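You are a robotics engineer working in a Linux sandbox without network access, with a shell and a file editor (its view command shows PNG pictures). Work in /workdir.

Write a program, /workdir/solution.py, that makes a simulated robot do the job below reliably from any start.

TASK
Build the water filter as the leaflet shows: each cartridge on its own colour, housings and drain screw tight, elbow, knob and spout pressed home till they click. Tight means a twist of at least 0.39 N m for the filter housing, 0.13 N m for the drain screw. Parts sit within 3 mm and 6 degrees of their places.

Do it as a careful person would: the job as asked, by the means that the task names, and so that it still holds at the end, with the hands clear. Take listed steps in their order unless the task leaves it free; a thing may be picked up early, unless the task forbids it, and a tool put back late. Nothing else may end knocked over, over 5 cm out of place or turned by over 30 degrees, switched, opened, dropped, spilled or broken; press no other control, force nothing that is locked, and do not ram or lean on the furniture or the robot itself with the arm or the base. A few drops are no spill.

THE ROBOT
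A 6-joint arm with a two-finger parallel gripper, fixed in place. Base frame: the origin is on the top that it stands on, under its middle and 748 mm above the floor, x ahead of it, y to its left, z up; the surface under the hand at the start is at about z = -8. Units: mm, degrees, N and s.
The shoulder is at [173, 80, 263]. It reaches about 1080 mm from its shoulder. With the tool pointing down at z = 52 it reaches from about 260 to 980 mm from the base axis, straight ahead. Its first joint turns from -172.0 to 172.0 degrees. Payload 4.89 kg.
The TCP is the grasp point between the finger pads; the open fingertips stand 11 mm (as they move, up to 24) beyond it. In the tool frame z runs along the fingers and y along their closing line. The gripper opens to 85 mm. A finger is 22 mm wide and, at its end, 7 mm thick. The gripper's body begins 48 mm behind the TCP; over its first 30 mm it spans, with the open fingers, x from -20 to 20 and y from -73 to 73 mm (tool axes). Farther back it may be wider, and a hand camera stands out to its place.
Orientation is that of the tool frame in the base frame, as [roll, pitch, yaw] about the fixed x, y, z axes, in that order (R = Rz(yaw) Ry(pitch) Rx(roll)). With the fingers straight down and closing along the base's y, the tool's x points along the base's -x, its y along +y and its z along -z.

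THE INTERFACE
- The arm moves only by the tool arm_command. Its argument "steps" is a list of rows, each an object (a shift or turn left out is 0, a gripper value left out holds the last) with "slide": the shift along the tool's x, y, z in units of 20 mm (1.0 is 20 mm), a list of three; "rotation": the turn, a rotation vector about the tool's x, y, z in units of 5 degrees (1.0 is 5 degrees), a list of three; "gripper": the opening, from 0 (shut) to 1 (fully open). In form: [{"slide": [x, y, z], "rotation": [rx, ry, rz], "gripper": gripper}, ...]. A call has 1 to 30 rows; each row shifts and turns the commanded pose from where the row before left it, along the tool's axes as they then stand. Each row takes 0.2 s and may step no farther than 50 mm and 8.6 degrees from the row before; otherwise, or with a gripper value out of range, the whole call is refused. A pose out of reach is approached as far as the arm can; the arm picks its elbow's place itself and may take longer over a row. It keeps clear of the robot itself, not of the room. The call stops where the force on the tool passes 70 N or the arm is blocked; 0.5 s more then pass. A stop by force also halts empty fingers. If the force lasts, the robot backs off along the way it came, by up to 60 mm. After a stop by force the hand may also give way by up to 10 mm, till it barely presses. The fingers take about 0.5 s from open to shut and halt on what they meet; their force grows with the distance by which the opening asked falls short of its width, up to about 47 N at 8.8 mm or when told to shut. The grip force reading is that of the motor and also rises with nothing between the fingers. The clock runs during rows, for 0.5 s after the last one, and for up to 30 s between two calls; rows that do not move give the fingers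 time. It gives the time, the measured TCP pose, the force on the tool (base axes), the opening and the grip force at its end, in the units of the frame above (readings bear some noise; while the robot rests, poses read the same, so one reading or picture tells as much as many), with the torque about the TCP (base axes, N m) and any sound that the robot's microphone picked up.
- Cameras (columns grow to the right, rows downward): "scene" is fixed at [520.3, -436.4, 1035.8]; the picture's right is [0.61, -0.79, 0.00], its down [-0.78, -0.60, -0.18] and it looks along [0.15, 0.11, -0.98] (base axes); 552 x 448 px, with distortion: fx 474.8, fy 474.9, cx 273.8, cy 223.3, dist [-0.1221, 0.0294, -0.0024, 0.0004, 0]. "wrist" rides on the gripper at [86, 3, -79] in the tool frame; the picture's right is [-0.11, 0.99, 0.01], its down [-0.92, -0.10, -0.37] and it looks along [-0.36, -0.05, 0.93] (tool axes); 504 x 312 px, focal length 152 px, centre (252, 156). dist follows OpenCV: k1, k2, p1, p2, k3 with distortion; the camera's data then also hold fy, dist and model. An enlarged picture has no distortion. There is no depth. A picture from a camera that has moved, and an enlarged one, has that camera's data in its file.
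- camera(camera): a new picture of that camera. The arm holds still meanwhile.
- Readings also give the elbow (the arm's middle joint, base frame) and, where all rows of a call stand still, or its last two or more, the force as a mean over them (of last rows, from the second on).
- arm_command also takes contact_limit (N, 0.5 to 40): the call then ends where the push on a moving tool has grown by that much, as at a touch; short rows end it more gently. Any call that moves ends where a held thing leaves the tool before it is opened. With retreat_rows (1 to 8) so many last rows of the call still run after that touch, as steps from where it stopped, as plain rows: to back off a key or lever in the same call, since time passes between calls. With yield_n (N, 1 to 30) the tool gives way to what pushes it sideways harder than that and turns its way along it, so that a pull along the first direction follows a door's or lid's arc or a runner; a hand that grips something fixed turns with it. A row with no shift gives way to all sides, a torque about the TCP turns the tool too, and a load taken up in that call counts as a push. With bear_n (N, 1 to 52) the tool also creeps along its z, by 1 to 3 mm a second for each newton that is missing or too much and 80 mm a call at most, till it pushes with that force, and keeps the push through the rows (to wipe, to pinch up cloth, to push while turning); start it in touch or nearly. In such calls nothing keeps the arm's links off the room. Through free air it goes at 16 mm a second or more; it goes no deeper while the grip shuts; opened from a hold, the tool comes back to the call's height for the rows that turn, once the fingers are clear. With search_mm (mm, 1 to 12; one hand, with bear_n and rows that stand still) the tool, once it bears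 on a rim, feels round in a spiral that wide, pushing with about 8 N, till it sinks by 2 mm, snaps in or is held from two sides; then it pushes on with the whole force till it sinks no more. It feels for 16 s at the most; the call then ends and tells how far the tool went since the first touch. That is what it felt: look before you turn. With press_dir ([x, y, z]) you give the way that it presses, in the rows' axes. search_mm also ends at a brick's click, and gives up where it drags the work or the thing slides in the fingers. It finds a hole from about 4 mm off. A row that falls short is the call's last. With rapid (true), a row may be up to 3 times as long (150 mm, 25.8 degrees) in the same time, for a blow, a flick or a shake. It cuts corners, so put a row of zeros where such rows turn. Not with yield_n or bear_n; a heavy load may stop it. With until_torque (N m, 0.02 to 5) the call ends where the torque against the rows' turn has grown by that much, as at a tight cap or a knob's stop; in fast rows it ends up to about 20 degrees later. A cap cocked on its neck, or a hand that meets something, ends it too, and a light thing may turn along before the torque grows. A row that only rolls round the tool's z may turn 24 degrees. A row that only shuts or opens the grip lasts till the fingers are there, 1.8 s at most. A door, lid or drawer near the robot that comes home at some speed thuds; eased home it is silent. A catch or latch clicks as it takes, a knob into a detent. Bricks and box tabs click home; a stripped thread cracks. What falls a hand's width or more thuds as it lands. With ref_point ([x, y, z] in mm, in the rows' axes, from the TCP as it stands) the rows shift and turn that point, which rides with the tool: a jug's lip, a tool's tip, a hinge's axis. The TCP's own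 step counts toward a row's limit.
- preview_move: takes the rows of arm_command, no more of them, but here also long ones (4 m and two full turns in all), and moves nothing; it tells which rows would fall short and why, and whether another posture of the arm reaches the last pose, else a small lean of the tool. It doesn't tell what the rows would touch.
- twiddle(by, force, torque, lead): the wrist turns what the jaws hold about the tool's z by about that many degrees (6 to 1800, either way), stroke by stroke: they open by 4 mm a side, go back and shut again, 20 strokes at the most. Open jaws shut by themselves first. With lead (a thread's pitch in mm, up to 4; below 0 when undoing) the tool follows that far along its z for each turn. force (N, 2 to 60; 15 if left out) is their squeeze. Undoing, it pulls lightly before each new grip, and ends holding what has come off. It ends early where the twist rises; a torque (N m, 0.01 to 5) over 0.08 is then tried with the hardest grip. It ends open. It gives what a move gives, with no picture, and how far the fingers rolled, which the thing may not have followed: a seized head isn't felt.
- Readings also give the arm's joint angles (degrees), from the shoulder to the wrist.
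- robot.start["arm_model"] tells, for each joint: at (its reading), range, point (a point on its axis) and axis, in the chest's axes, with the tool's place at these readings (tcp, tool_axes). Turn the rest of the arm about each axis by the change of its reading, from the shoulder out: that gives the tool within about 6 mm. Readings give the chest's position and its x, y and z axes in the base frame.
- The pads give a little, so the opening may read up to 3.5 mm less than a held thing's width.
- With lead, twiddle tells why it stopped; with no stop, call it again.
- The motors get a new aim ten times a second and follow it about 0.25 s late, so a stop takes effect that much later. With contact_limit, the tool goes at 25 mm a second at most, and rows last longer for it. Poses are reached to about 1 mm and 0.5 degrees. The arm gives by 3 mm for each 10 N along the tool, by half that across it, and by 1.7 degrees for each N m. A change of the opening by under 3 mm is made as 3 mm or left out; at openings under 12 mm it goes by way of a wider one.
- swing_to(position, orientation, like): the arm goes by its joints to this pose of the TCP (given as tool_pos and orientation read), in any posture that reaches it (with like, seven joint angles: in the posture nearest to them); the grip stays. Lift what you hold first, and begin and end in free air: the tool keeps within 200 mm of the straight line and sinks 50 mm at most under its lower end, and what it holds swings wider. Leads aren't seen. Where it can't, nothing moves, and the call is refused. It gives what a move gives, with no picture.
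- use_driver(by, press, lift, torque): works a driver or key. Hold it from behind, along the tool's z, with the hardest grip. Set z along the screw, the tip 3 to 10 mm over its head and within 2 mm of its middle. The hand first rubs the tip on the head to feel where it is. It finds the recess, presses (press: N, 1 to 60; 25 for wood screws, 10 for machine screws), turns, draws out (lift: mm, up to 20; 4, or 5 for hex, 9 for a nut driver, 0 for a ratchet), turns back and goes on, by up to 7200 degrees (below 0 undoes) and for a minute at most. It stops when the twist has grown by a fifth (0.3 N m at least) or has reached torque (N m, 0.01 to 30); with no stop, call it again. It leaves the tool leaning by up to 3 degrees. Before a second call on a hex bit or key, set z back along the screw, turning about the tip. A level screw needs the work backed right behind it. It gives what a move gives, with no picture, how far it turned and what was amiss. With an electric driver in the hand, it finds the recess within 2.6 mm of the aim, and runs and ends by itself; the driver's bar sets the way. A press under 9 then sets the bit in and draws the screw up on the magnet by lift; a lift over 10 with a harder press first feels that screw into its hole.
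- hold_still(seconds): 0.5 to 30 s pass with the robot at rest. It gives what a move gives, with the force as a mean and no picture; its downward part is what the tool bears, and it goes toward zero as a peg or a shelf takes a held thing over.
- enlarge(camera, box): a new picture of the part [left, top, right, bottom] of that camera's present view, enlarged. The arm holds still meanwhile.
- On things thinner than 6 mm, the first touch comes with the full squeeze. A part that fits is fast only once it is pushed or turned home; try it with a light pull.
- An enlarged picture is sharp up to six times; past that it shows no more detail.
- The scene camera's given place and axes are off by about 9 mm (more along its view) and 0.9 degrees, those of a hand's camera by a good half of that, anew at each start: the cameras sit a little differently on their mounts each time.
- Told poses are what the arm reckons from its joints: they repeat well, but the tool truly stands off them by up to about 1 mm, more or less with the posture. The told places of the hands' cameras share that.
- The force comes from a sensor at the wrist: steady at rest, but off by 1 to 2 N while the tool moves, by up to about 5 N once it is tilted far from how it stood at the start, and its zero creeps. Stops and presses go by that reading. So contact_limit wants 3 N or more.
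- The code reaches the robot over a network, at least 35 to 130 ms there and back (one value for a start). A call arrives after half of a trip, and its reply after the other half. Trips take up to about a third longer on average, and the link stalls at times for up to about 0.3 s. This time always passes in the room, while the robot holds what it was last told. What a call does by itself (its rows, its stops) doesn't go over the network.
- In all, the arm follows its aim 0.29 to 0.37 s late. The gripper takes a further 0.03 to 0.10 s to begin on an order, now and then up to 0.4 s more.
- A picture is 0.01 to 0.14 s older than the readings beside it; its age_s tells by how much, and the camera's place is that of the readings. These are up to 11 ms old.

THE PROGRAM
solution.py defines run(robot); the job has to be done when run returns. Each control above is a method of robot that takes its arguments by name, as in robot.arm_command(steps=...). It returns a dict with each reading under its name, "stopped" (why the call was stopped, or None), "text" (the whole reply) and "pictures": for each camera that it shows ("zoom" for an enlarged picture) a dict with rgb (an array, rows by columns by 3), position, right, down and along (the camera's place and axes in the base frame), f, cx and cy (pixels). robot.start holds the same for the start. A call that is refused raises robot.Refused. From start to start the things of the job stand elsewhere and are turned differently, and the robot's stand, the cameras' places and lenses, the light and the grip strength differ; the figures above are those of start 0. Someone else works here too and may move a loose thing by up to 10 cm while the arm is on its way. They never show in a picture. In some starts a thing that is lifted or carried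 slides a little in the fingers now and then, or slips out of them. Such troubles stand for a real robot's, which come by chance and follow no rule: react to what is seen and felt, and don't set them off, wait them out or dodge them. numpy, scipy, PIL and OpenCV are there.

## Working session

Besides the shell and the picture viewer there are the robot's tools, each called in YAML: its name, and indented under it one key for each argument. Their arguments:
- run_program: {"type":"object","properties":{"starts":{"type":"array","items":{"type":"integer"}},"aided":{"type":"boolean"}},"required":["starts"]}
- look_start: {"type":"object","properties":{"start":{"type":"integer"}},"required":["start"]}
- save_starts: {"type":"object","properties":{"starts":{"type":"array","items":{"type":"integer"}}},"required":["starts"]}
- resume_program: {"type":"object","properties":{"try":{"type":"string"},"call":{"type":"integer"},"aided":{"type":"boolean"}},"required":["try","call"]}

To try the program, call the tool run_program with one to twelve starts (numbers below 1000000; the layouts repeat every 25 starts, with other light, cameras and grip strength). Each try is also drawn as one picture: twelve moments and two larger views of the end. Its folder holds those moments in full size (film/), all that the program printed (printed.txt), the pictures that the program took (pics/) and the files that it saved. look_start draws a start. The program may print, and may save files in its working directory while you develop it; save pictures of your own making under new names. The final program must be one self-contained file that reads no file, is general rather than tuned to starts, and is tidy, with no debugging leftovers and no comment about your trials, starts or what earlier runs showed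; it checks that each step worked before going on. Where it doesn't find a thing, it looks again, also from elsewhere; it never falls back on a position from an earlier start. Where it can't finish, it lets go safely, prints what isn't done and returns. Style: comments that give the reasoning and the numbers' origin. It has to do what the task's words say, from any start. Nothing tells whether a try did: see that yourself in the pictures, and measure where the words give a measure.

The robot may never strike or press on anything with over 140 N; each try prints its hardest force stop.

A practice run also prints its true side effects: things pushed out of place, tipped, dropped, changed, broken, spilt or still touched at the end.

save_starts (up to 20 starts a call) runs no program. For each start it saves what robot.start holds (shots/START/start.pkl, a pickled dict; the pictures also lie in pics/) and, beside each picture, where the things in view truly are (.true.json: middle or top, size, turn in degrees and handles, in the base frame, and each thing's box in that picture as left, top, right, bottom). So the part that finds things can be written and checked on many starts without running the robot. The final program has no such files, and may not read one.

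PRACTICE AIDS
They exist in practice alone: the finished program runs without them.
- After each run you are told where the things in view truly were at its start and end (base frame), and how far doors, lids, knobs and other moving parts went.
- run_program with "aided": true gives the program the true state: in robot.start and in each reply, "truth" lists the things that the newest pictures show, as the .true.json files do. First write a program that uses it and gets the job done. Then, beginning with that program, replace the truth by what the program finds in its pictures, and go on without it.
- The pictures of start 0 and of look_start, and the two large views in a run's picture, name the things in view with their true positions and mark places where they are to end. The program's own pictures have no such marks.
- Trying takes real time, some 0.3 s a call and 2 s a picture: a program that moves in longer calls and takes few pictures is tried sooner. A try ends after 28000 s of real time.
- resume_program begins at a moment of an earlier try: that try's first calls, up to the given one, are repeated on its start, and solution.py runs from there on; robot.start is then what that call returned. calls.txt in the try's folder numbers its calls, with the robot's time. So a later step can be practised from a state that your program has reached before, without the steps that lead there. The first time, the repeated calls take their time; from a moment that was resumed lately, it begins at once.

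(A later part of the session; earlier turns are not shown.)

run_program:
  starts: [264,274,275,255]
  aided: true

```text
start 264: the program ran to its end; ended at 1458 s after 1137 calls; force stops 0; side effects: none; picture: runs/048_start264/film.png
truly, at the start (base frame, mm): filter base middle [668.0, -235.0, 18.0], turned -36.0 degrees; seal ring middle [535.0, -318.0, 8.0], turned 139.0 degrees; core tube middle [857.0, -510.0, 53.0], turned -8.0 degrees; sediment cartridge middle [715.0, -97.0, 41.0], turned 113.0 degrees; seal ring middle [608.0, -364.0, 8.0], turned -54.0 degrees; core tube middle [919.0, -470.0, 53.0], turned -150.0 degrees; carbon cartridge middle [484.0, -386.0, 41.0], turned -39.0 degrees; seal ring middle [667.0, -414.0, 8.0], turned -43.0 degrees; core tube middle [980.0, -430.0, 53.0], turned 137.0 degrees; resin cartridge middle [473.0, -156.0, 41.0], turned 29.0 degrees; filter housing middle [331.0, -204.0, 22.0], turned -143.0 degrees; filter housing middle [396.0, -82.0, 23.0], turned 93.0 degrees; filter housing middle [531.0, 39.0, 23.0], turned 55.0 degrees; inlet elbow middle [872.0, -223.0, 1.0], turned -59.0 degrees; drain screw middle [618.0, -457.0, 6.0], turned 151.0 degrees; flow knob middle [715.0, -527.0, 7.0], turned 149.0 degrees
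truly, at the end (base frame, mm): filter base middle [667.0, -236.0, 18.0], turned -36.0 degrees; sediment cartridge middle [610.0, -162.0, 85.0], turned 104.0 degrees; seal ring middle [755.0, -265.0, 27.0], turned -54.0 degrees; carbon cartridge middle [684.0, -214.0, 85.0], turned -12.0 degrees; seal ring middle [683.0, -214.0, 27.0], turned -26.0 degrees; resin cartridge middle [755.0, -266.0, 85.0], turned 42.0 degrees; filter housing middle [611.0, -162.0, 94.0], turned -23.0 degrees; filter housing middle [683.0, -214.0, 94.0], turned -114.0 degrees; filter housing middle [756.0, -266.0, 94.0], turned -10.0 degrees; inlet elbow middle [538.0, -201.0, 45.0], turned -35.0 degrees; drain screw middle [604.0, -248.0, 39.0], turned 122.0 degrees; flow knob middle [676.0, -300.0, 41.0], turned -81.0 degrees; filter spout middle [720.0, -362.0, 100.0], turned -38.0 degrees
core tube: it has slipped out of the jaws
The water filter is built.

start 274: the program ran to its end; ended at 1491 s after 1111 calls; force stops 0; side effects: none; picture: runs/048_start274/film.png
truly, at the start (base frame, mm): filter base middle [672.0, -302.0, 22.0], turned -54.0 degrees; seal ring middle [490.0, -330.0, 14.0], turned 128.0 degrees; core tube middle [797.0, -616.0, 57.0], turned -144.0 degrees; sediment cartridge middle [671.0, -89.0, 45.0], turned -123.0 degrees; seal ring middle [557.0, -390.0, 14.0], turned -36.0 degrees; core tube middle [844.0, -561.0, 57.0], turned 154.0 degrees; carbon cartridge middle [604.0, 5.0, 45.0], turned -33.0 degrees; seal ring middle [619.0, -458.0, 14.0], turned 141.0 degrees; core tube middle [890.0, -506.0, 57.0], turned -92.0 degrees; resin cartridge middle [422.0, 39.0, 45.0], turned -104.0 degrees; filter housing middle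 [308.0, -299.0, 27.0], turned -171.0 degrees; filter housing middle [414.0, -158.0, 27.0], turned -30.0 degrees; filter housing middle [568.0, -137.0, 27.0], turned 24.0 degrees; inlet elbow middle [557.0, -505.0, 6.0], turned -55.0 degrees; drain screw middle [525.0, -448.0, 11.0], turned 41.0 degrees; flow knob middle [672.0, -598.0, 13.0], turned 61.0 degrees
truly, at the end (base frame, mm): filter base middle [677.0, -295.0, 22.0], turned -62.0 degrees; seal ring middle [660.0, -205.0, 31.0], turned 139.0 degrees; sediment cartridge middle [659.0, -204.0, 88.0], turned -135.0 degrees; seal ring middle [741.0, -360.0, 31.0], turned -27.0 degrees; carbon cartridge middle [700.0, -282.0, 88.0], turned -61.0 degrees; seal ring middle [701.0, -282.0, 31.0], turned 147.0 degrees; resin cartridge middle [740.0, -360.0, 88.0], turned -146.0 degrees; filter housing middle [701.0, -282.0, 98.0], turned 159.0 degrees; filter housing middle [741.0, -360.0, 98.0], turned -130.0 degrees; filter housing middle [660.0, -205.0, 98.0], turned 56.0 degrees; inlet elbow middle [579.0, -207.0, 49.0], turned -63.0 degrees; drain screw middle [616.0, -277.0, 43.0], turned 37.0 degrees; flow knob middle [656.0, -355.0, 45.0], turned 163.0 degrees; filter spout middle [668.0, -429.0, 103.0], turned -63.0 degrees
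housing: the jaws missed it
The water filter is built.

start 275: the program ran to its end; ended at 1122 s after 816 calls; force stops 0; side effects: none; picture: runs/048_start275/film.png
truly, at the start (base frame, mm): filter base middle [732.0, -354.0, 17.0], turned -43.0 degrees; seal ring middle [530.0, -347.0, 7.0], turned 141.0 degrees; core tube middle [856.0, -679.0, 52.0], turned -34.0 degrees; sediment cartridge middle [529.0, -32.0, 40.0], turned -97.0 degrees; seal ring middle [577.0, -432.0, 7.0], turned 115.0 degrees; core tube middle [900.0, -621.0, 52.0], turned 95.0 degrees; carbon cartridge middle [466.0, -232.0, 40.0], turned 50.0 degrees; seal ring middle [634.0, -506.0, 7.0], turned 124.0 degrees; core tube middle [945.0, -563.0, 52.0], turned -8.0 degrees; resin cartridge middle [671.0, -160.0, 40.0], turned -80.0 degrees; filter housing middle [594.0, -202.0, 22.0], turned -141.0 degrees; filter housing middle [360.0, -251.0, 21.0], turned -91.0 degrees; filter housing middle [807.0, -218.0, 22.0], turned 110.0 degrees; inlet elbow middle [672.0, -593.0, 2.0], turned 66.0 degrees; drain screw middle [491.0, -467.0, 5.0], turned -41.0 degrees; flow knob middle [593.0, -673.0, 7.0], turned 101.0 degrees
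truly, at the end (base frame, mm): filter base middle [731.0, -354.0, 17.0], turned -43.0 degrees; seal ring middle [750.0, -334.0, 26.0], turned 171.0 degrees; sediment cartridge middle [685.0, -273.0, 84.0], turned -109.0 degrees; seal ring middle [815.0, -395.0, 26.0], turned 139.0 degrees; carbon cartridge middle [749.0, -334.0, 84.0], turned 64.0 degrees; seal ring middle [685.0, -274.0, 26.0], turned 155.0 degrees; resin cartridge middle [814.0, -395.0, 84.0], turned -81.0 degrees; filter housing middle [685.0, -273.0, 93.0], turned -104.0 degrees; filter housing middle [750.0, -334.0, 93.0], turned -102.0 degrees; filter housing middle [814.0, -395.0, 93.0], turned -13.0 degrees; inlet elbow middle [608.0, -302.0, 44.0], turned -42.0 degrees; drain screw middle [666.0, -358.0, 38.0], turned 32.0 degrees; flow knob middle [731.0, -419.0, 40.0], turned -134.0 degrees; filter spout middle [767.0, -486.0, 99.0], turned -45.0 degrees; pinion gear middle [356.0, -140.0, 1.0], turned -96.0 degrees
spout: no free way there
The water filter is built.

start 255: the program ran to its end; ended at 345 s after 293 calls; force stops 1, the hardest at 70 N; side effects: none; picture: runs/048_start255/film.png
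truly, at the start (base frame, mm): filter base middle [661.0, -167.0, 21.0], turned -38.0 degrees; seal ring middle [524.0, -261.0, 13.0], turned 133.0 degrees; core tube middle [825.0, -447.0, 53.0], turned 62.0 degrees; sediment cartridge middle [473.0, -319.0, 42.0], turned -72.0 degrees; seal ring middle [604.0, -314.0, 13.0], turned -30.0 degrees; core tube middle [869.0, -394.0, 53.0], turned -6.0 degrees; carbon cartridge middle [439.0, -90.0, 42.0], turned 26.0 degrees; seal ring middle [678.0, -363.0, 13.0], turned 123.0 degrees; core tube middle [912.0, -342.0, 53.0], turned 39.0 degrees; resin cartridge middle [651.0, -22.0, 42.0], turned -99.0 degrees; filter housing middle [495.0, -13.0, 25.0], turned -128.0 degrees; filter housing middle [430.0, 122.0, 25.0], turned 105.0 degrees; filter housing middle [348.0, -251.0, 25.0], turned -132.0 degrees; inlet elbow middle [843.0, -228.0, 5.0], turned 99.0 degrees; drain screw middle [796.0, -131.0, 10.0], turned -18.0 degrees; flow knob middle [983.0, -367.0, 12.0], turned -151.0 degrees
truly, at the end (base frame, mm): filter base middle [661.0, -167.0, 21.0], turned -38.0 degrees; seal ring middle [521.0, -261.0, 13.0], turned 132.0 degrees; core tube middle [825.0, -447.0, 53.0], turned 62.0 degrees; sediment cartridge middle [473.0, -319.0, 42.0], turned -72.0 degrees; seal ring middle [692.0, -460.0, 0.0], turned -131.0 degrees; core tube middle [869.0, -394.0, 53.0], turned -6.0 degrees; carbon cartridge middle [439.0, -90.0, 42.0], turned 26.0 degrees; seal ring middle [674.0, -366.0, 13.0], turned 122.0 degrees; core tube middle [912.0, -342.0, 53.0], turned 39.0 degrees; resin cartridge middle [651.0, -22.0, 42.0], turned -99.0 degrees; filter housing middle [495.0, -13.0, 25.0], turned -128.0 degrees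; filter housing middle [430.0, 122.0, 25.0], turned 105.0 degrees; filter housing middle [348.0, -251.0, 25.0], turned -132.0 degrees; inlet elbow middle [843.0, -228.0, 5.0], turned 99.0 degrees; drain screw middle [796.0, -131.0, 10.0], turned -18.0 degrees; flow knob middle [983.0, -367.0, 12.0], turned -151.0 degrees
seal ring: the jaws missed it
seal ring: it has slipped out of the jaws
seal ring: the jaws missed it
seal ring: the jaws missed it
seal ring: the jaws missed it
seal ring: the jaws missed it
The work ends here: Trouble("the seal ring can't be fitted")
Not fitted: core tube, core tube, core tube, spout, seal ring, seal ring, seal ring, orang
```

```bash
cd /workdir && sed 's/  */ /g' runs/048_start255/notes.txt | cut -c1-220 | tail -100
```

```text
37 #75 candidate core tube 0.52 [ 825.3 -446.6 53.2] 0.9999997357483735
37 #75 candidate spout 0.55 [ 952.1 -260.9 72. ] 0.9975284800317885
37 #75 candidate seal ring 0.83 [ 678.7 -363.5 12.6] 0.999999367365888
37 #75 candidate seal ring 0.83 [ 604.4 -314.2 12.8] 0.9999994032136383
37 #75 candidate seal ring 0.80 [ 524.5 -260.9 12.2] 0.9999988983217537
37 #75 candidate orange cartridge 0.87 [650.7 -21.7 42.1] 0.9999948867298809
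37 #75 candidate black cartridge 0.82 [438.9 -89.6 42.2] 0.999998424954762
37 #75 candidate white cartridge 0.80 [ 472.7 -319. 42.2] 0.9999968226516284
37 #75 candidate housing 0.60 [429.6 122. 25.9] 0.0011222656325028243
37 #75 candidate housing 0.53 [495.8 -12.8 25.8] 0.004272424324086936
37 #75 candidate housing 0.52 [ 348.3 -250.5 25.6] -0.00014655456304617668
37 #75 candidate knob 0.56 [ 982.3 -367. 12.5] 0.9999999275710446
37 #75 candidate drain screw 0.73 [ 796.4 -130.2 9.7] 0.9999997064775258
37 #75 candidate elbow 0.58 [ 843.9 -226.7 5.2] -1.744696015876084e-05
37 #75 PART 0 seal ring 76.0
37 #75 plan az 150 tilt 0 -> az 150 tilt 0 cost 5 11 [ 742.1 -198. 44.7]
72 #78 match seal ring 1 0.94 [0.2 0.2 0.4] 0.3 TRUE[-0.6 0. -0.2] tilt 0
81 #82 STOP stopped in row 2: the held thing left the tool; the commanded pose is now the measured one
81 #82 gripped 0.0 5.7 [-0.3 -0.1 0.5] 39.4
82 #83 PRINT seal ring: the jaws missed it
92 #92 rival 0.10 0.52 [ -4.8 -13.1 -0.6]
92 #92 tried 0.52 0.96 [-1.9 -4.2 -1.7] 20.99501228203562 True
92 #92 propped 0.52 0.96 [-1.9 -4.2 -1.7]
92 #92 match seal ring 2 0.96 [ -7.9 -19.4 -3.5] 20.9 TRUE[-0.7 -0.5 -0.7] tilt 21
92 #92 sits [ -32.2 -196.2 -37.4] lean 21.0 yaw 0.0
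92 #92 plan az 117 tilt 10 -> az 165 tilt 0 cost 4 9 [ 742.1 -198. 44.7]
109 #95 match seal ring 1 0.97 [-0. 0.2 0. ] 0.1 TRUE[-0.6 -0.7 -0.7] tilt 21
117 #99 gripped 4.8 5.7 [ 0. -1.1 1.2] 48.7
117 #100 match seal ring 1 0.93 [-1.7 0.5 0. ] 0.5 TRUE[ 0.1 -0.2 -0.7] tilt 21
118 #101 PRINT seal ring: it has slipped out of the jaws
128 #110 tried 0.11 0.13 [ 0.6 -13.4 18.4] 40.07106318153354 True
128 #110 match seal ring 2 0.11 [0.4 2.1 4. ] 3.1 TRUE[-71.4 69.6 -10.5] tilt 0
139 #121 candidate seal ring 0.82 [ 665.2 -437.3 -0.2] 0.9999998886384587
146 #127 tried 0.95 0.91 [-0.1 -0. 0.9] 3.0189869697685214 True
146 #127 match seal ring 2 0.95 [ 0.1 0.2 -0.5] 0.2 TRUE[-0.3 0.1 0.7] tilt 0
146 #127 sits [ 85.5 -236.2 -47.8] lean 0.2 yaw 0.0
146 #127 plan az 120 tilt 0 -> az 150 tilt 0 cost 21 26 [ 742.1 -198. 44.7]
156 #130 match seal ring 1 0.96 [-0.2 -0.1 0.2] 0.1 TRUE[-0.1 0.2 0.5] tilt 0
164 #134 STOP stopped in row 1: the force on the tool passed its limit at 70 N (the readings are from after the stop); the commanded pose is now the measured one
164 #134 gripped 5.9 5.7 [ 0.2 -0.2 0.6] 0.2
164 #135 match seal ring 1 0.93 [0.7 0.3 0.2] 0.3 TRUE[ 0.2 -0.1 0.2] tilt 1
166 #136 weight 0.9 0.04
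170 #140 in hand 0.07 0.50 aside 19.3 [-1.3 -0.1 22. ] [-0.1 8.6 -0.2] TRUE[ -63. -165.2 -52. ] tilt 0 TRUE[ -64.1 -164.5 -30. ] tilt 0
170 #141 base 0.89 [0. 0.2 0. ] 0.04 [ 660.6 -167.6 -2.3]
170 #142 guide 0.90 [-0. 0. 0.]
174 #147 in hand 0.04 0.56 aside 20.2 [ 1.3 -0. 24.4] [ 0. 6.5 -0.4] TRUE[ -63. -165. -53.1] tilt 0 TRUE[ -64.8 -163.8 -28.8] tilt 0
174 #148 base 0.89 [0.1 0.1 0. ] 0.01 [ 660.6 -167.4 -2.3]
174 #149 guide 0.92 [ 0. -0. 0.]
178 #154 in hand 0.07 0.52 aside 19.0 [ 6.7 0. 22.1] [-0.1 1.1 -0.5] TRUE[ -63.1 -165.6 -53.1] tilt 0 TRUE[ -62.6 -166.1 -30. ] tilt 0
178 #155 base 0.85 [-0.2 0. -0. ] 0.01 [ 660.5 -167.5 -2.3]
178 #156 guide 0.92 [-0.2 0.2 0. ]
181 #159 over [0.5 0.8 1.6] 0.5
183 #160 down [ 0.6 0.5 -3.4] [ 0.5 -0.6 0.4] False
185 #163 tried 0.38 0.26 [15.1 2.3 -5.6] 26.150928122395666 False
185 #163 match seal ring 1 0.38 [ 0.3 -0.3 3.7] 0.5 TRUE[ -63. -165.2 -20. ] tilt 0
185 #164 base 0.86 [0.2 0. 0. ] 0.06 [ 660.5 -167.3 -2.3]
190 #170 tried 0.00 0.36 [ 5. 3. -11.5] 40.18091148555704 False
190 #170 match seal ring 2 0.00 [0. 0. 0.] 0.0 TRUE[ -62.9 -165.4 -16.2] tilt 0
226 #224 candidate seal ring 0.84 [ 665.8 -436.3 0.2] 0.9999990409446003
237 #230 tried 0.95 0.95 [0. 0. 0.] 0.5616545276504792 True
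237 #230 match seal ring 2 0.95 [-0.2 -0.2 -0.2] 0.5 TRUE[ 0.3 -0.4 0.1] tilt 0
237 #230 sits [ 86. -235.7 -47.2] lean 0.5 yaw 0.0
237 #230 plan az 120 tilt 0 -> az 150 tilt 0 cost 19 24 [ 742. -197.6 44.7]
245 #233 match seal ring 1 0.96 [0.3 0.2 0. ] 0.1 TRUE[ 0. -0.7 0. ] tilt 0
254 #237 gripped 0.0 5.7 [ 0.4 -0.1 6.1] 41.7
256 #238 PRINT seal ring: the jaws missed it
265 #247 rival 0.64 0.95 [ 1.2 -0.2 -0.2]
265 #247 tried 0.95 0.95 [-0. -0. 0.] 0.6459641971748876 True
265 #247 match seal ring 2 0.95 [ 5.5 -0.5 -0.1] 0.2 TRUE[-0.4 -0.1 0.1] tilt 0
265 #247 sits [ 90.8 -232.4 -47.2] lean 0.6 yaw 0.0
265 #247 plan az 91 tilt 0 -> az 150 tilt -0 cost 20 25 [ 742. -197.6 44.7]
274 #250 match seal ring 1 0.95 [0.3 0.2 0.1] 0.1 TRUE[-0.7 -0.3 -0. ] tilt 0
283 #254 gripped 0.0 5.7 [ 0.7 -0.5 5.9] 41.7
284 #255 PRINT seal ring: the jaws missed it
295 #264 rival 0.05 0.48 [ 9.3 -7.7 -3.4]
295 #264 tried 0.48 0.93 [ 2.8 -3.4 -1.3] 0.17181950753854705 True
295 #264 propped 0.48 0.93 [ 2.8 -3.4 -1.3]
295 #264 match seal ring 2 0.93 [ 14.1 -14.7 -0.7] 0.6 TRUE[-0.8 -0.6 0.6] tilt 0
295 #264 sits [ 111.1 -235.1 -47.8] lean 0.2 yaw 0.0
295 #264 plan az 60 tilt 0 -> az 150 tilt -0 cost 22 26 [ 742. -197.6 44.7]
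300 #267 match seal ring 1 0.96 [0. 0.1 0.2] 0.1 TRUE[-0.8 -0.7 0.5] tilt 0
309 #271 gripped 0.0 5.7 [ 0.6 -0.3 4.4] 41.9
310 #272 PRINT seal ring: the jaws missed it
320 #281 rival 0.48 0.96 [ 3.7 -1.3 -0.3]
320 #281 tried 0.96 0.96 [-0. -0. 0.] 0.6732092656843034 True
320 #281 match seal ring 2 0.96 [ 7.7 -3. 0.1] 0.7 TRUE[-0.4 -0.5 0.3] tilt 0
320 #281 sits [ 119. -232.8 -47.5] lean 0.7 yaw 0.0
320 #281 plan az 180 tilt 0 -> az 150 tilt 1 cost 21 25 [ 742. -197.6 44.7]
329 #284 match seal ring 1 0.97 [-0. -0. 0.1] 0.1 TRUE[-0.4 -0.5 0.2] tilt 0
338 #288 gripped 0.0 5.7 [-1.3 0.1 6.1] 37.7
340 #289 PRINT seal ring: the jaws missed it
340 #289 PRINT The work ends here: Trouble("the seal ring can't be fitted")
344 #291 PRINT Not fitted: core tube, core tube, core tube, spout, seal ring, seal ring, seal ring, orange cartridge, black cartridge, white cartridge, housing, housing, housing, knob, drain screw, elbow
344 #291 FINAL filter base [ 0. 0. 21.] turn 0 tilt 0
344 #291 FINAL resin cartridge [-89. 99. 40.2] turn -61 tilt 0
344 #291 FINAL drain screw [ 77.1 102.1 10.9] turn 20 tilt 0
344 #291 FINAL filter base [ 0. 0. 21.] turn 0 tilt 0
344 #291 FINAL resin cartridge [-89. 99. 40.2] turn -61 tilt 0
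344 #291 FINAL drain screw [ 77.1 102.1 10.9] turn 20 tilt 0
344 #291 END cpu 99
```

View /workdir/runs/048_start255/film.png

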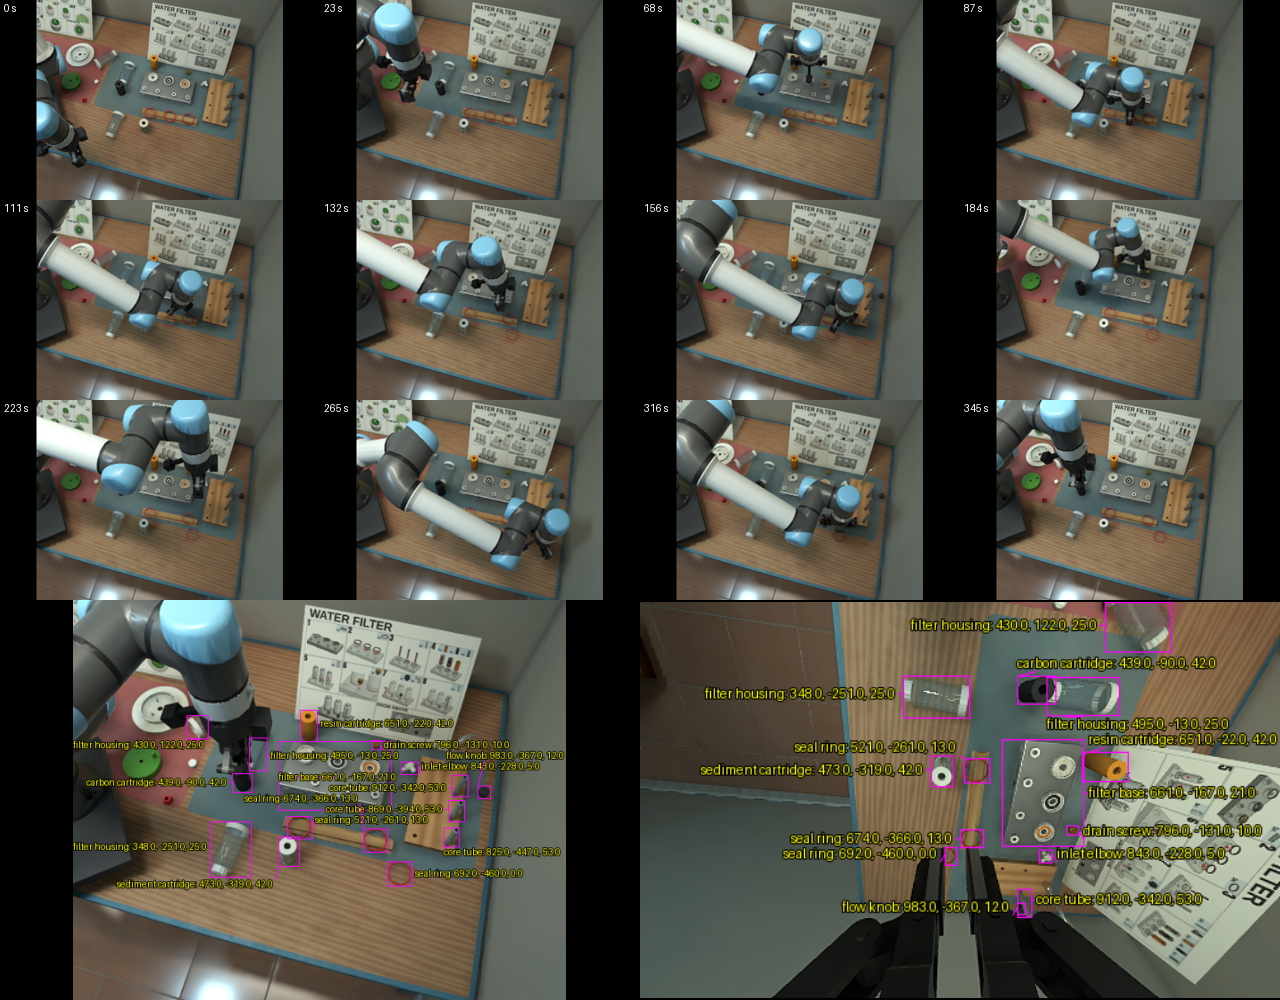

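```bash
cd /workdir; cat src/g_plan.py
```

```text
# --------------------------------------------------------------------------------------------------
# Planning: how to hold a part, where to look from, and how to get there without touching anything.
# --------------------------------------------------------------------------------------------------

ROOM = 12.0  # more room than this round the hand is no better
STRADDLE = 16.0  # the jaws come down this much wider than what they are to grip
RELEASE = 10.0  # and open by this much to let go
LIFT = 20.0  # a straight lift that frees a part from any hole that it stands in
CLUTTER = 110.0  # a loose thing that has been moved unseen may stand this high over the table
DETOUR = 20.0  # the cost of setting a part down to grip it anew; an easy move costs about 10

Move = collections.namedtuple('Move', 'cost grasp goal')
cost_of = operator.attrgetter('cost')


def slant(tool):
    """The cost of leaning the hand: an upright one grips deepest and sees best."""
    return (angle_between(tool.z, -UP) / 25) ** 2


class Obstacles:
    def __init__(self, solids):
        self.solids = solids
        self.middles = np.reshape([solid.middle for solid in solids], (-1, 3))
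        self.reaches = np.reshape([solid.reach for solid in solids], (-1, 1))

    def gaps(self, spheres):
        """How near the spheres come to each of the solids that are close by."""
        near = cdist(self.middles, spheres[:, :3]) < self.reaches + spheres[:, 3] + 2 * ROOM
        return [(solid.distance(spheres[row, :3]) - spheres[row, 3]).min()
                for solid, row in zip(self.solids, near) if row.any()]


class Grasp:
    """A pose of the tool on a part, and the part's width there."""

    def __init__(self, tool, part_pose, width, cost=0.0, straddle=STRADDLE):
        self.tool, self.width, self.cost = tool, width, cost
        self.hold = tool.inverse() @ part_pose
        self.opening = min(width + straddle, FULL_OPENING)


class Planner:
    def __init__(self, arm, camera, bench):
        self.arm, self.kinematics, self.lens, self.bench = arm, arm.kinematics, camera.lens, bench

    def body(self, opening, load=()):
        """The hand, and the points of what it holds, as spheres in the tool frame."""
        hand = hand_spheres(opening, self.lens)
        # Only the fingertips are meant to come close to things; the rest is also less well measured.
        return np.concatenate([hand + np.outer(hand[:, 2] < -20, (0, 0, 0, 3)),
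                               np.c_[np.reshape(load, (-1, 3)), np.ones(len(load))]])

    def gaps(self, pose, q, body, obstacles):
        """The gaps round hand and arm."""
        body = carried(pose, body)
        arm, links = self.kinematics.bulk(q)
        return np.array(obstacles.gaps(np.concatenate([body, arm + (0, 0, 0, 10)]))
                        + [(link.distance(body[:, :3]) - body[:, 3]).min() for link in links])

    def strain(self, pose, body, obstacles):
        """A cost for being near things and near the joints' limits; infinite where it can't be."""
        q = self.kinematics.joints(pose)
        if q is None:
            return np.inf
        gaps = self.gaps(pose, q, body, obstacles)
        if gaps.min() < 0.5:
            return np.inf
        spare = np.minimum(q - self.kinematics.low, self.kinematics.high - q)
        # With the elbow bent by under 22 degrees, the arm is within 12 mm of its full reach.
        return (np.sum(np.maximum(ROOM / gaps - 1, 0)) + np.sum(np.maximum(20 - spare, 0) ** 2) / 30
                + 1.5 * max(22 - q[2], 0) + abs(q[5]) / 120)

    def height(self, pose, body):
        return (body[:, :3] @ pose.R[2] - body[:, 3]).min() + pose.p[2] - self.bench.table

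    def lifted(self, pose, by):
        """The pose that much higher, and drawn in as far as the arm's reach then asks."""
        for inward in np.r_[0, np.geomspace(3, 300, 30)]:
            higher = pose.shifted(by * UP - inward * level(heading(pose.p)))
            if self.kinematics.joints(higher) is not None:
                return higher
        return pose

    def rise(self, pose, body, height, back=0.0, spacing=15.0):
        """Poses that lead back along the fingers and then up, till all of the body is that high."""
        way = [pose.shifted(-by * pose.z) for by in np.arange(0, back + 1, spacing)]
        climb = height - self.height(way[-1], body)
        count = int(np.ceil(climb / spacing - 0.1))
        return way + [self.lifted(way[-1], climb * (k + 1) / count) for k in range(count)]

    def way_out(self, pose, opening, obstacles, height):
        """The cost and the poses of the better way for the open hand to go from the pose, or to come."""
        body, best = self.body(opening), (np.inf, None)
        for back in (0.0, 45.0):
            worst, way = 0.0, self.rise(pose, body, height, back)
            for at in way:
                worst = max(worst, back / 45 + self.strain(at, body, obstacles))
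                if worst >= best[0]:
                    break
            if worst < best[0] or not back:
                best = worst, way
        return best if best[0] < np.inf and all(map(self.arm.can_reach, (pose, best[1][-1]))) else (np.inf, best[1])

    def climb(self, pose, body, height, radii):
        """Poses that lead up till all of the body is that high, and to between those distances from the robot."""
        leg, out = self.rise(pose, body, height, spacing=30), level(heading(pose.p))
        short = max(radii[0] - np.hypot(*pose.p[:2]), 0)
        leg = [at.shifted(np.clip(30 * (k - 1), 0, short) * out) for k, at in enumerate(leg)]
        while np.hypot(*leg[-1].p[:2]) > radii[1]:
            leg.append(leg[-1].shifted(-30 * out))
        return leg

    def route(self, start, goal, body, obstacles):
        """Poses that lead up, across by the joints, and down to the goal, and whether each is tight."""
        best = (-17, None)
        heights = ([0] if dist(start.p[:2], goal.p[:2]) < 100 else []) + [CLUTTER + 30, 190, 250, 330]
        # Close by a wall, the hand has to draw in before it can turn; close by the robot, it has to make outward.
        for radii, height in itertools.product(((0, np.inf), (0, 750), (500, 750), (500, 600)), heights):
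            up, down = self.climb(start, body, height, radii), self.climb(goal, body, height, radii)[::-1]
            first, last = (self.kinematics.joints(pose) for pose in (up[-1], down[0]))
            first = self.arm.q if first is None else first
            if not self.arm.can_reach(down[0]):
                continue
            over = [self.kinematics.chain(q)[1] for q in np.linspace(first, last, 21)]
            rows = sum(max(dist(a.p, b.p) / 36, a.angle_to(b) / 6.3) for a, b in zip(over, over[1:]))
            over = [self.kinematics.chain(q)[1] for q in np.linspace(first, last, int(rows) + 2)[1:-1]]
            over = [self.lifted(pose, max(height - self.height(pose, body), 0)) for pose in over]
            # The arm lags and cuts corners on its way across, so it needs more room there.
            way = [(pose, self.least_gap(pose, body, obstacles) - need)
                   for leg, need in ((up[1:] + up[1:][-1:], 1), (over, 18), (down[:1] + down, 1)) for pose in leg]
            least = min(spare for _, spare in way)
            if least > best[0] and self.arm.gets_along([pose for pose, _ in way]):
                best = least, [(pose, spare < 0) for pose, spare in way + way[-1:]]
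            note('  route refused', radii, height) if least > best[0] else 0  # DEV
            if best[0] >= 0:
                break
        note('  route', radii, height, '%.0f' % best[0]) if radii[0] else 0  # DEV
        if best[1] is None:
            raise Blocked('no free way there')
        return best[1]

    def least_gap(self, pose, body, obstacles):
        q = self.kinematics.joints(pose)
        return -99.0 if q is None else self.gaps(pose, q, body, obstacles).min()

    def viewpoint(self, points, body, part, earlier, distance):
        """A pose that shows the points, which may be the part's, from another side than the earlier eyes; or None."""
        target, options = points.mean(axis=0), []
        points = points[::len(points) // 40 + 1]
        # These sight lines (in the tool frame) pass the open fingers and lie well inside the picture.
        sights = unit([(-0.3, 0, 1), (0.1, 0, 1), (-0.2, 0.55, 1), (-0.2, -0.55, 1)])
        for azimuth, tilt, sight, far in itertools.product(range(0, 360, 30), range(-45, 46, 15), sights, (1, 1.4)):
            axes = tool_axes(heading(self.arm.pose.y) + azimuth, tilt)
            eye = target - far * distance * axes @ sight
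            pose = Pose(eye - axes @ self.lens.p, axes)
            q = self.kinematics.joints(pose)
            if q is not None:
                alike = sum(max(45 - angle_between(eye - target, other - target), 0) for other in earlier)
                flat = max(angle_between(eye - target, UP) - 30, 0)
                options.append((np.abs(q - self.arm.q).max() / 10 + alike / 2 + flat / 3 + 5 * far, eye, pose))
        solids, obstacles = self.bench.solids(part), Obstacles(self.bench.obstacles(self.bench.held))
        best = (np.inf, None)
        for cost, eye, pose in sorted(options, key=lambda option: option[0]):
            if cost < best[0] and self.height(pose, body) > CLUTTER:
                cost += 30 * hidden(points, eye, solids).mean()
                if cost < best[0] and self.least_gap(pose, body, obstacles) > 20 and self.arm.can_reach(pose):
                    best = cost, pose
        return best[1]

    def grasps(self, part, pose, grips):
        """Every way to grip the part at that pose with the jaws level."""
        skews, asides, straddles = (0,), (0,), (STRADDLE,)
        if pose is part.cramped:
            # Then the jaws may turn the part as they shut, take it with the pads' edges, and come down close by it.
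            skews, asides, straddles = (0, -15, 15, -30, 30), (0, -6, 6), (STRADDLE, 6)
        for (rank, (x, z, width, closing)), twin, skew in itertools.product(enumerate(grips), part.twins(pose), skews):
            width, point = width * part.scale, twin @ (part.scale * np.array([x, 0, z]))
            twin, floor = twin.turned(turn(UP * skew), point), self.bench.floor_at(point)
            first = heading(twin.R.T @ cross(UP, twin.z))
            lines = [level(first + angle) for angle in range(0, 360, 15)] if closing is None else [closing, -closing]
            for line, tilt, aside in itertools.product(lines @ twin.R.T, range(-60, 61, 10), asides):
                if abs(line[2]) < (0.2 if closing is None else 0.39):
                    axes = tool_axes(heading(line) + 90, tilt)
                    tip = point + axes @ (aside, 0, GRIP_DEPTH * part.scale)
                    # The lower corner of a tilted pad has to stay off what the part lies on.
                    raised = max(floor + 1.1 + PAD_WIDTH / 2 * abs(axes[2, 0]) - tip[2], 0)
                    tool = Pose(tip + raised * UP - tip_length(width) * axes[:, 2], axes)
                    failures = sum(tool.angle_to(other) < 25 for other in part.failed_grasps)
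                    # The camera has to see the spout's foot to bring it to its port, and then its hook to turn it true.
                    blind = part.kind is SPOUT and tool.x @ twin.x * (-1 if part.seated else 1) > 0.45
                    # The jaws set a round part square between them.
                    square = swing_onto(twin.z, twin.z - (twin.z @ tool.y) * tool.y * (closing is None))
                    shaky = abs(skew) + 2 * abs(aside) + 2 * raised ** 2 * (part.kind is RING)
                    cost = 2 * rank + slant(tool) + 6 * failures + 15 * blind + shaky
                    for straddle in straddles:
                        yield Grasp(tool, twin.turned(square, point), width, cost + STRADDLE - straddle, straddle)

    def picks(self, part, pose, grasps, others):
        """Those of the grasps that the hand can get to among the other solids, the best first."""
        around, including = Obstacles(others), Obstacles(others + part.solids(pose))
        queue = [(grasp.cost, number, 0, grasp) for number, grasp in enumerate(grasps)
                 if self.kinematics.joints(grasp.tool.shifted(LIFT * UP)) is not None]
        # Each further check can only add to a grasp's cost, so it is made only for the best so far.
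        heapq.heapify(queue)
        while queue and queue[0][0] < np.inf:
            _, number, checks, grasp = heapq.heappop(queue)
            if checks == 0:
                grasp.cost += self.strain(grasp.tool, self.body(grasp.width), around) / 2
            elif checks == 1:
                grasp.cost += self.way_out(grasp.tool, grasp.opening, including, self.hover(part, pose))[0]
            else:
                yield grasp
                continue
            heapq.heappush(queue, (grasp.cost, number, checks + 1, grasp))

    def hover(self, part, pose):
        """The height from which the hand comes down on a part."""
        return max(CLUTTER, (pose @ part.shape.skin)[:, 2].max() + 20 - self.bench.table)

    def put_cost(self, part, grasp, pose, drop, around):
        """The cost of setting the part down at the pose, from that far above, and leaving it."""
        tool, opening = pose @ grasp.hold.inverse(), grasp.width + RELEASE
        cost = self.strain(tool.shifted(drop * UP), self.body(opening), around)
        jutting = np.c_[pose @ part.jutting, np.zeros(len(part.jutting))]
        if cost == np.inf or pose.z[2] > 0.9 and min(around.gaps(jutting), default=ROOM) < 6:
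            return np.inf
        including = Obstacles(around.solids + part.solids(pose))
        return cost + self.way_out(tool, opening, including, self.hover(part, pose))[0]

    def moves(self, part, pose, goal, drop, any_heading=False):
        """Ways to bring the part from the pose to the goal, the best first."""
        period = 0 if any_heading else part.kind.period
        pivot = goal.p if abs(goal.z[2]) > 0.5 else goal @ part.shape.middle
        grasps = []
        for grasp in self.grasps(part, pose, part.kind.grips):
            # A round part that is laid down is rolled so that the hand comes from above.
            rolls = part.kind.period < 360 and abs(goal.z[2]) < 0.5
            grasp.goal = goal @ Pose(R=turn(-UP * heading(grasp.hold.R[2]) * rolls))
            tool = grasp.goal @ grasp.hold.inverse()
            if tool.z[2] < -0.45 and abs(tool.y[2]) < 0.5:
                grasp.cost += slant(tool)
                grasps.append(grasp)
        around, known, best = Obstacles(self.bench.obstacles(part)), {}, {}
        for grasp in itertools.islice(self.picks(part, pose, grasps, around.solids), 120):
            if best and grasp.cost > min(map(cost_of, best.values())) + 12 * any_heading:
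                break
            facing = heading((grasp.goal @ grasp.hold.inverse()).y)
            for spin in np.arange(0, 360, period) if period else np.arange(0, 360, 15) - facing:
                put = grasp.goal.turned(turn(UP * spin), pivot)
                tool = put @ grasp.hold.inverse()
                key = (*np.round(np.r_[tool.p / 2, 20 * tool.x]), len(part.jutting) and round(heading(put.y)))
                if key not in known:
                    known[key] = self.put_cost(part, grasp, put, drop, around)
                cost, sector = grasp.cost + known[key], round(heading(put.x + put.z) / 30) % 12
                if cost < best.get(sector, [np.inf])[0]:
                    best[sector] = Move(cost, grasp, put)
        return sorted(best.values(), key=cost_of)

    def moves_aside(self, part):
        # Gripped where it was propped up, it may not quite come down to the table before the fingertips do.
        goals = [goal.shifted(5 * UP * (part.pose is part.cramped)) for goal in self.bench.spare_poses(part)]
        return sorted((move for goal in goals for move in self.moves(part, part.pose, goal, LIFT, any_heading=True)),
                      key=cost_of)

    def move_to_seat(self, part, pose):
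        """The best move into the seat. A part that has to face a certain way may get there by stages."""
        seat, drop = self.bench.seat(part, part.kind.rest), part.scale * (part.kind.entry - part.kind.rest) + LIFT
        moves = self.moves(part, pose, seat, drop) + [Move(np.inf, None, None)]
        if part.kind.period == 360 and moves[0].cost > 1.5 * DETOUR:
            wrong = pose.angle_to(seat) if dist(pose.p, seat.p) < 9 else 360
            moves += [Move(cost + DETOUR * (1 + put.angle_to(seat) / 180), grasp, put)
                      for cost, grasp, put in self.moves(part, pose, seat, drop, any_heading=True)
                      if put.angle_to(seat) < wrong - 25]
        return min(moves, key=cost_of)

    def next_move(self, part):
        """The move into the seat, or else one to a spot where the part can be gripped better, or else None."""
        best = self.move_to_seat(part, part.pose)
        bearable = (3 + (part.kind.period == 360)) * DETOUR
        for move in self.moves_aside(part) if best.cost > bearable else ():
            if move.cost + bearable < best.cost:
                onward = self.move_to_seat(part, move.goal).cost
                best = min(best, move._replace(cost=move.cost + DETOUR + onward), key=cost_of)
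        if best.cost > 8 * DETOUR and part.cramped is not part.pose:
            part.cramped = part.pose
            return self.next_move(part)
        return best if best.grasp else None

    def pushes(self, part):
        """For each way that the part can slide, the shift that brings it most room within easy reach, and that room."""
        skin = part.pose @ part.shape.skin
        # What it lies on is not in its way.
        beside = [solid for solid in self.bench.solids(part) + self.bench.walls
                  if solid.distance(skin + 3 * UP).min() < solid.distance(skin).min() + 2]
        for way in spokes(36):
            rooms, pushes = [], np.outer(np.arange(0, 40 + 1.5 * part.shape.reach, 10), way)
            gaps = np.min([solid.distance(skin + pushes[:, None]) for solid in beside], axis=0)
            for push, gap in zip(pushes, gaps):
                # It glances off what it only grazes.
                if gap.min() < min(gaps[0].min(), 0) - 8:
                    break
                rooms.append(np.minimum(gap, 60).mean() + min(gap.min(), 0) - 0.1 * awkward(part.middle + push))
            if len(rooms) > 3:
                yield pushes[3 + np.argmax(rooms[3:])], max(rooms[3:])

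    def nudge(self, part):
        """Where the shut fingertips come down beside the part to push it toward more room, and the push."""
        bench, body, skin = self.bench, self.body(0), part.pose @ part.shape.skin
        bulk, options = skin.mean(axis=0), []
        for (push, room), azimuth, tilt in itertools.product(self.pushes(part), range(0, 360, 90), range(-45, 46, 15)):
            way, axes, edgewise = unit(push), tool_axes(heading(push) + azimuth, tilt), azimuth % 180 == 0
            # The tips meet it in line with its bulk, so that it doesn't just swing round.
            in_line = np.abs((skin - bulk) @ cross(UP, way)) < 14
            behind = ((bulk - skin[in_line]) @ way).max(initial=0) + 14 + edgewise * (4 + 20 * abs(axes[2, 0]))
            lowest = bench.floor_at(bulk) + 3 + PAD_WIDTH / 2 * abs(axes[2, 0])
            for rise in (max(lowest - bulk[2], -8), 8):
                tool = Pose(bulk - behind * way + rise * UP - tip_length(0) * axes[:, 2], axes)
                options.append((slant(tool) + 5 * edgewise + max(rise, 0) - room, tool, push))
        around, including = Obstacles(bench.obstacles(part)), Obstacles(bench.obstacles())
        best = (np.inf, None, None)
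        for cost, tool, push in sorted(options, key=lambda option: option[0]):
            if cost < best[0]:
                cost += max(self.strain(tool.shifted(share * push), body, around) for share in np.linspace(0, 1, 6))
            if cost < best[0]:
                cost += self.way_out(tool, 0, including, self.hover(part, part.pose))[0]
            if cost < best[0]:
                best = cost, tool, push
        if best[1] is None:
            raise Trouble('no way to grip it')
        note('  nudge %.0f' % best[0], best[2], 'az %.0f tilt %.0f' % (heading(best[1].y) + 90, np.degrees(np.arcsin(best[1].x[2]))))  # DEV
        return best[1:]

    def pick_cost(self, part, more=()):
        """The cost of just getting hold of the part, perhaps with more solids in the way."""
        grasps = self.grasps(part, part.pose, part.kind.grips) if part.pose else ()
        picks = self.picks(part, part.pose or Pose(), grasps, self.bench.obstacles(part) + list(more))
        return next(map(cost_of, picks), np.inf)

    def blocks(self, other, part):
        """Whether the other part is loose, and all that keeps the hand from the part."""
        if other is part or other.seated or not other.pose or dist(other.middle, part.middle) > 200:
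            return False
        pose, other.pose = other.pose, None
        without, other.pose = self.pick_cost(part), pose
        return without < np.inf and self.pick_cost(part) == np.inf

    def hemmed_in(self, part):
        """Whether the part will be much harder to get at once the housings stand on the base."""
        housings = [rod.placed(Pose(self.bench.on_base(at, HOUSING.home)), part.scale)
                    for at in BOSSES for rod in HOUSING.rods]
        return (min(rod.distance(part.middle) for rod in housings) < 150
                and self.pick_cost(part, housings) > self.pick_cost(part) + 2 * DETOUR)

    def way_to_unload(self, part, grasp):
        """The spare pose in which the part, held as it is, is best set down."""
        around, options = Obstacles(self.bench.obstacles(part)), [Move(np.inf, grasp, None)]
        rolls = range(0, 360, part.kind.period or 30)
        for rest, spin, roll in itertools.product(self.bench.spare_poses(part), range(0, 360, 45), rolls):
            goal = rest.turned(turn(UP * spin), rest @ part.shape.middle) @ Pose(R=turn(UP * roll))
            cost = slant(goal @ grasp.hold.inverse())
            if cost < 8:
                options.append(Move(cost + self.put_cost(part, grasp, goal.shifted(2 * UP), LIFT, around), grasp, goal))
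        goal = min(options, key=cost_of).goal
        if goal is None:
            raise Blocked('no way to set it down')
        return goal

    def rolls(self, point, opening, obstacles):
        """The widest run of poses, 5 degrees apart, in which the upright hand has room at the point."""
        body, runs = self.body(opening), [[]]
        upright = Pose(point, tool_axes(heading(point) + 180))
        q = self.kinematics.joints(upright)
        for roll in range(-165, 166, 5) if q is not None else ():
            pose = upright @ Pose(R=turn(UP * (roll - q[5])))
            if self.least_gap(pose, body, obstacles) > 0.5:
                runs[-1].append(pose)
            else:
                runs.append([])
        if not any(runs):
            raise Trouble('no room for the hand there')
        return max(runs, key=len)
```

```bash
cd /workdir && cat src/c_parts.py; sed -n 76,104p runs/048_start255/calls.txt | cut -c1-400; sed -n 128,138p runs/048_start255/calls.txt | cut -c1-400
```

```text
# --------------------------------------------------------------------------------------------------
# The kit. Its sizes were measured in close pictures and are given for a base plate 240 mm long;
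# the whole kit scales with the plate, which is measured anew each time.
# --------------------------------------------------------------------------------------------------

PLATE = Box((-120, -60, 0), (120, 60, 26.6))
PLATE_TOP, DISC_TOP, PORT_TOP, BOSS_TOP = 26.6, 37.2, 38.1, 42.0
BOSS_PITCH, BOSS_RADIUS = 76.0, 22.4
BOSSES = [np.array([x, 23.73, 0]) for x in (0, -BOSS_PITCH, BOSS_PITCH)]
PORTS = [np.array([x, -39.69, 0]) for x in (-100, -38, 38, 100)]
BOSS_RODS = [Rod(PLATE_TOP, BOSS_TOP, 22.0, bore=19.1, rims=(1,)),
             Rod(DISC_TOP - 0.4, DISC_TOP, 16.8, bore=10.0, rims=(1,))]
PORT_RODS = [Rod(PLATE_TOP, PORT_TOP, 9.45, rims=(1,))]
BASE_RODS = ([rod.placed(Pose(at)) for at in BOSSES for rod in BOSS_RODS]
             + [rod.placed(Pose(at)) for at in PORTS for rod in PORT_RODS])
BOSS_CORES = [Rod(PLATE_TOP, DISC_TOP - 0.5, 19.1, bore=6.5).placed(Pose(at)) for at in BOSSES]

# The rings wait on a ridge, the tubes and the spout in a rack; heights are over the table.
RIDGE_TOP = 10.6
RACK = Box((-113, -57, 0), (113, 57, 15.3))
RACK_TUBES = np.array([(x, -36.5, 3.3) for x in (-93, -31, 31)])
RACK_SPOUT = np.array([93.5, 0, 6.0])

# A leaflet is a board that leans back, with a scale of its own.
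BOARD_WIDTH, BOARD_HEIGHT, BOARD_LEAN = 389.0, 279.0, 30.0

# The fingertips reach this far beyond the point at which a part is gripped.
GRIP_DEPTH = 8.0


def lying(height, roll=0.0):
    """A part's pose on its side, its axis along x at that height."""
    return Pose(height * UP, turn(EY * 90) @ turn(UP * roll))


def tipped(height, angle):
    """A part's pose when tipped over by that angle, its foot at that height."""
    return Pose(height * UP, turn(EY * angle))


class Kind:
    """A kind of part, in its own frame: z up its axis from its foot.

    tone: how it stands out in a picture, at the height and radius that core gives.
    rests: its poses on a flat top, the usual ones first.
    grips: (x, z, width, closing) for the point between the pads and their closing line, None where
    any across the axis will do; the better ones first.
    heights: of its foot over the table where it meets its seat, where it comes to rest in it, and
    when it is home; then by how much it may seem to stand higher than that and still be in its seat.
    period: the turn about z after which it looks the same, 0 if it is round.
    """

    def __init__(self, name, rods, tone, core, rests, grips, heights, period=0, two_ended=False):
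        self.name, self.rods, self.tone, self.core = name, rods, tone, core
        self.rests, self.grips, self.period, self.two_ended = rests, grips, period, two_ended
        self.entry, self.rest, self.home, self.slack = heights


def cartridge(colour, tone):
    return Kind(colour + ' cartridge', [Rod(0, 81.5, 18, bore=6.8)], tone, (78, 10), [Pose(), lying(18)],
                [(0, 70, 36, None), (0, 58, 36, None)], (TUBE_TOP, 38.1, 38.1, 3), two_ended=True)


TUBE_TOP = PLATE_TOP + 95
PUSH_FIT = (PORT_TOP, 29.6, 27.6, 4)
HOOK = [(22.2 - 22.2 * np.cos(a), 0, 100.9 + 22.2 * np.sin(a)) for a in np.linspace(0, np.pi, 9)]

# A ring is pinched by its wall. The inner finger can't pass the boss, so it falls the last bit.
RING = Kind('seal ring', [Rod(1.05, 3.45, 26.2, bore=22.8)], 'red', (2.3, 24.5), [Pose()],
            [(23.6, GRIP_DEPTH + 0.7, 5.2, EX)], (BOSS_TOP, BOSS_TOP + 1, PLATE_TOP, 3), two_ended=True)
TUBE = Kind('core tube', [Rod(0, 95, 6.05, bore=3.75)], None, (48, 0), [Pose(), lying(6)],
            [(0, 82, 12.2, None), (0, 66, 12.2, None)], (DISC_TOP, PLATE_TOP, PLATE_TOP, 5), two_ended=True)
CARTRIDGES = [cartridge('white', 'light'), cartridge('black', 'dark'), cartridge('orange', 'yellow')]
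HOUSING = Kind('housing', [Rod(0, 12.5, 26.3, bore=23.4), Rod(12.5, 92, 25.4, rims=(), clear=True),
                           Rod(92, 96.7, 25.4, 19, rims=(), clear=True), Rod(96.7, 108.4, 16.3),
                           Rod(108.4, 110, 16.3, 13, rims=(), clear=True)],
               'light', (103, 5), [Pose(), lying(25.8), tipped(110, 180)],
               [(0, 108.5, 33.2, None), (0, 76, 50.6, None), (0, 55, 50.6, None)], (TUBE_TOP, 39.3, 31.5, 7))
SCREW = Kind('drain screw', [Rod(0, 10.1, 4.5, rims=(0,)), Rod(10.1, 22.2, 10)], 'yellow', (16, 3),
             [Pose(), lying(10), tipped(2.7, 56), tipped(23, 180)],
             [(0, 22, 19.8, None), (0, 17, 19.8, None), (0, 11, 19.8, None), (0, 11.3, 22.6, UP)],
             (PORT_TOP, 35, 27.6, 4))
KNOB = Kind('knob', [Rod(0, 10.9, 4.5, rims=(0,)), Rod(10.9, 24.8, 12, lobes=0.05),
                     Rod(24.8, 27.2, 12, 10.2, rims=(1,), lobes=0.05)], 'dark', (18, 3),
            [Pose(), lying(12.2), tipped(2.6, 51), tipped(27.2, 180)],
            [(0, 22, 24.7, EX), (0, 13.6, 24.7, EX), (0, 13.6, 27.2, UP)], PUSH_FIT, period=45)
# On its side the elbow rolls by 6 degrees, till its outlet touches the table.
ELBOW = Kind('elbow', [Rod(0, 10.2, 4.5, rims=(0,)), Rod(10.2, 31, 8.1, rims=(0,)), Rod(31, 33.6, 8.1, 5.4),
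                       Rod((0, 0, 24.5), (18.9, 0, 24.5), 6.3, rims=(1,))], 'light', (23, 2),
             [lying(7.7, 84), lying(7.7, -84), tipped(2, 48), tipped(33.6, 180), tipped(18.9, 90), Pose()],
             [(5.4, 24.5, 28.5, EX), (0, 24.5, 16.2, EY), (5.4, 17, 28.5, EX), (2, 16.8, 33.6, UP)],
             PUSH_FIT, period=360)
SPOUT = Kind('spout', [Rod(0, 10, 4.5, rims=(0,)), Rod(10, 35, 7.9), Rod(35, 100.9, 4.25, rims=())]
             + [Rod(a, b, 4.25, rims=(), domed=True) for a, b in zip(HOOK, HOOK[1:])]
             + [Rod(HOOK[-1], (44.4, 0, 91), 4.25, rims=(1,))], None, (60, 0),
             [lying(7, 86), lying(7, -86)],
             [(0, 100, 8.5, EY), (0, 82, 8.5, None), (0, 62, 8.5, None)], PUSH_FIT, period=360)


76 67.6 s preview_move
77 72.1 s arm_command
78 72.2 s enlarge
79 73.7 s arm_command
80 78.1 s arm_command
81 79.4 s arm_command
82 80.6 s arm_command
83 81.8 s arm_command
84 82.9 s arm_command
85 84.1 s arm_command
86 87.0 s arm_command
87 87.2 s preview_move
88 88.6 s arm_command
89 88.7 s enlarge
90 88.9 s preview_move
91 91.9 s arm_command
92 92.0 s enlarge
93 104.9 s preview_move
94 108.9 s arm_command
95 109.0 s enlarge
96 110.5 s arm_command
97 114.8 s arm_command
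98 116.0 s arm_command
99 117.3 s arm_command
100 117.4 s enlarge
101 118.3 s arm_command
102 119.4 s arm_command
103 120.7 s arm_command
104 123.2 s arm_command
128 149.0 s preview_move
129 155.6 s arm_command
130 155.7 s enlarge
131 157.2 s arm_command
132 162.1 s arm_command
133 163.3 s arm_command
134 164.3 s arm_command
135 164.3 s enlarge
136 165.9 s arm_command
137 165.9 s preview_move
138 170.2 s arm_command
```

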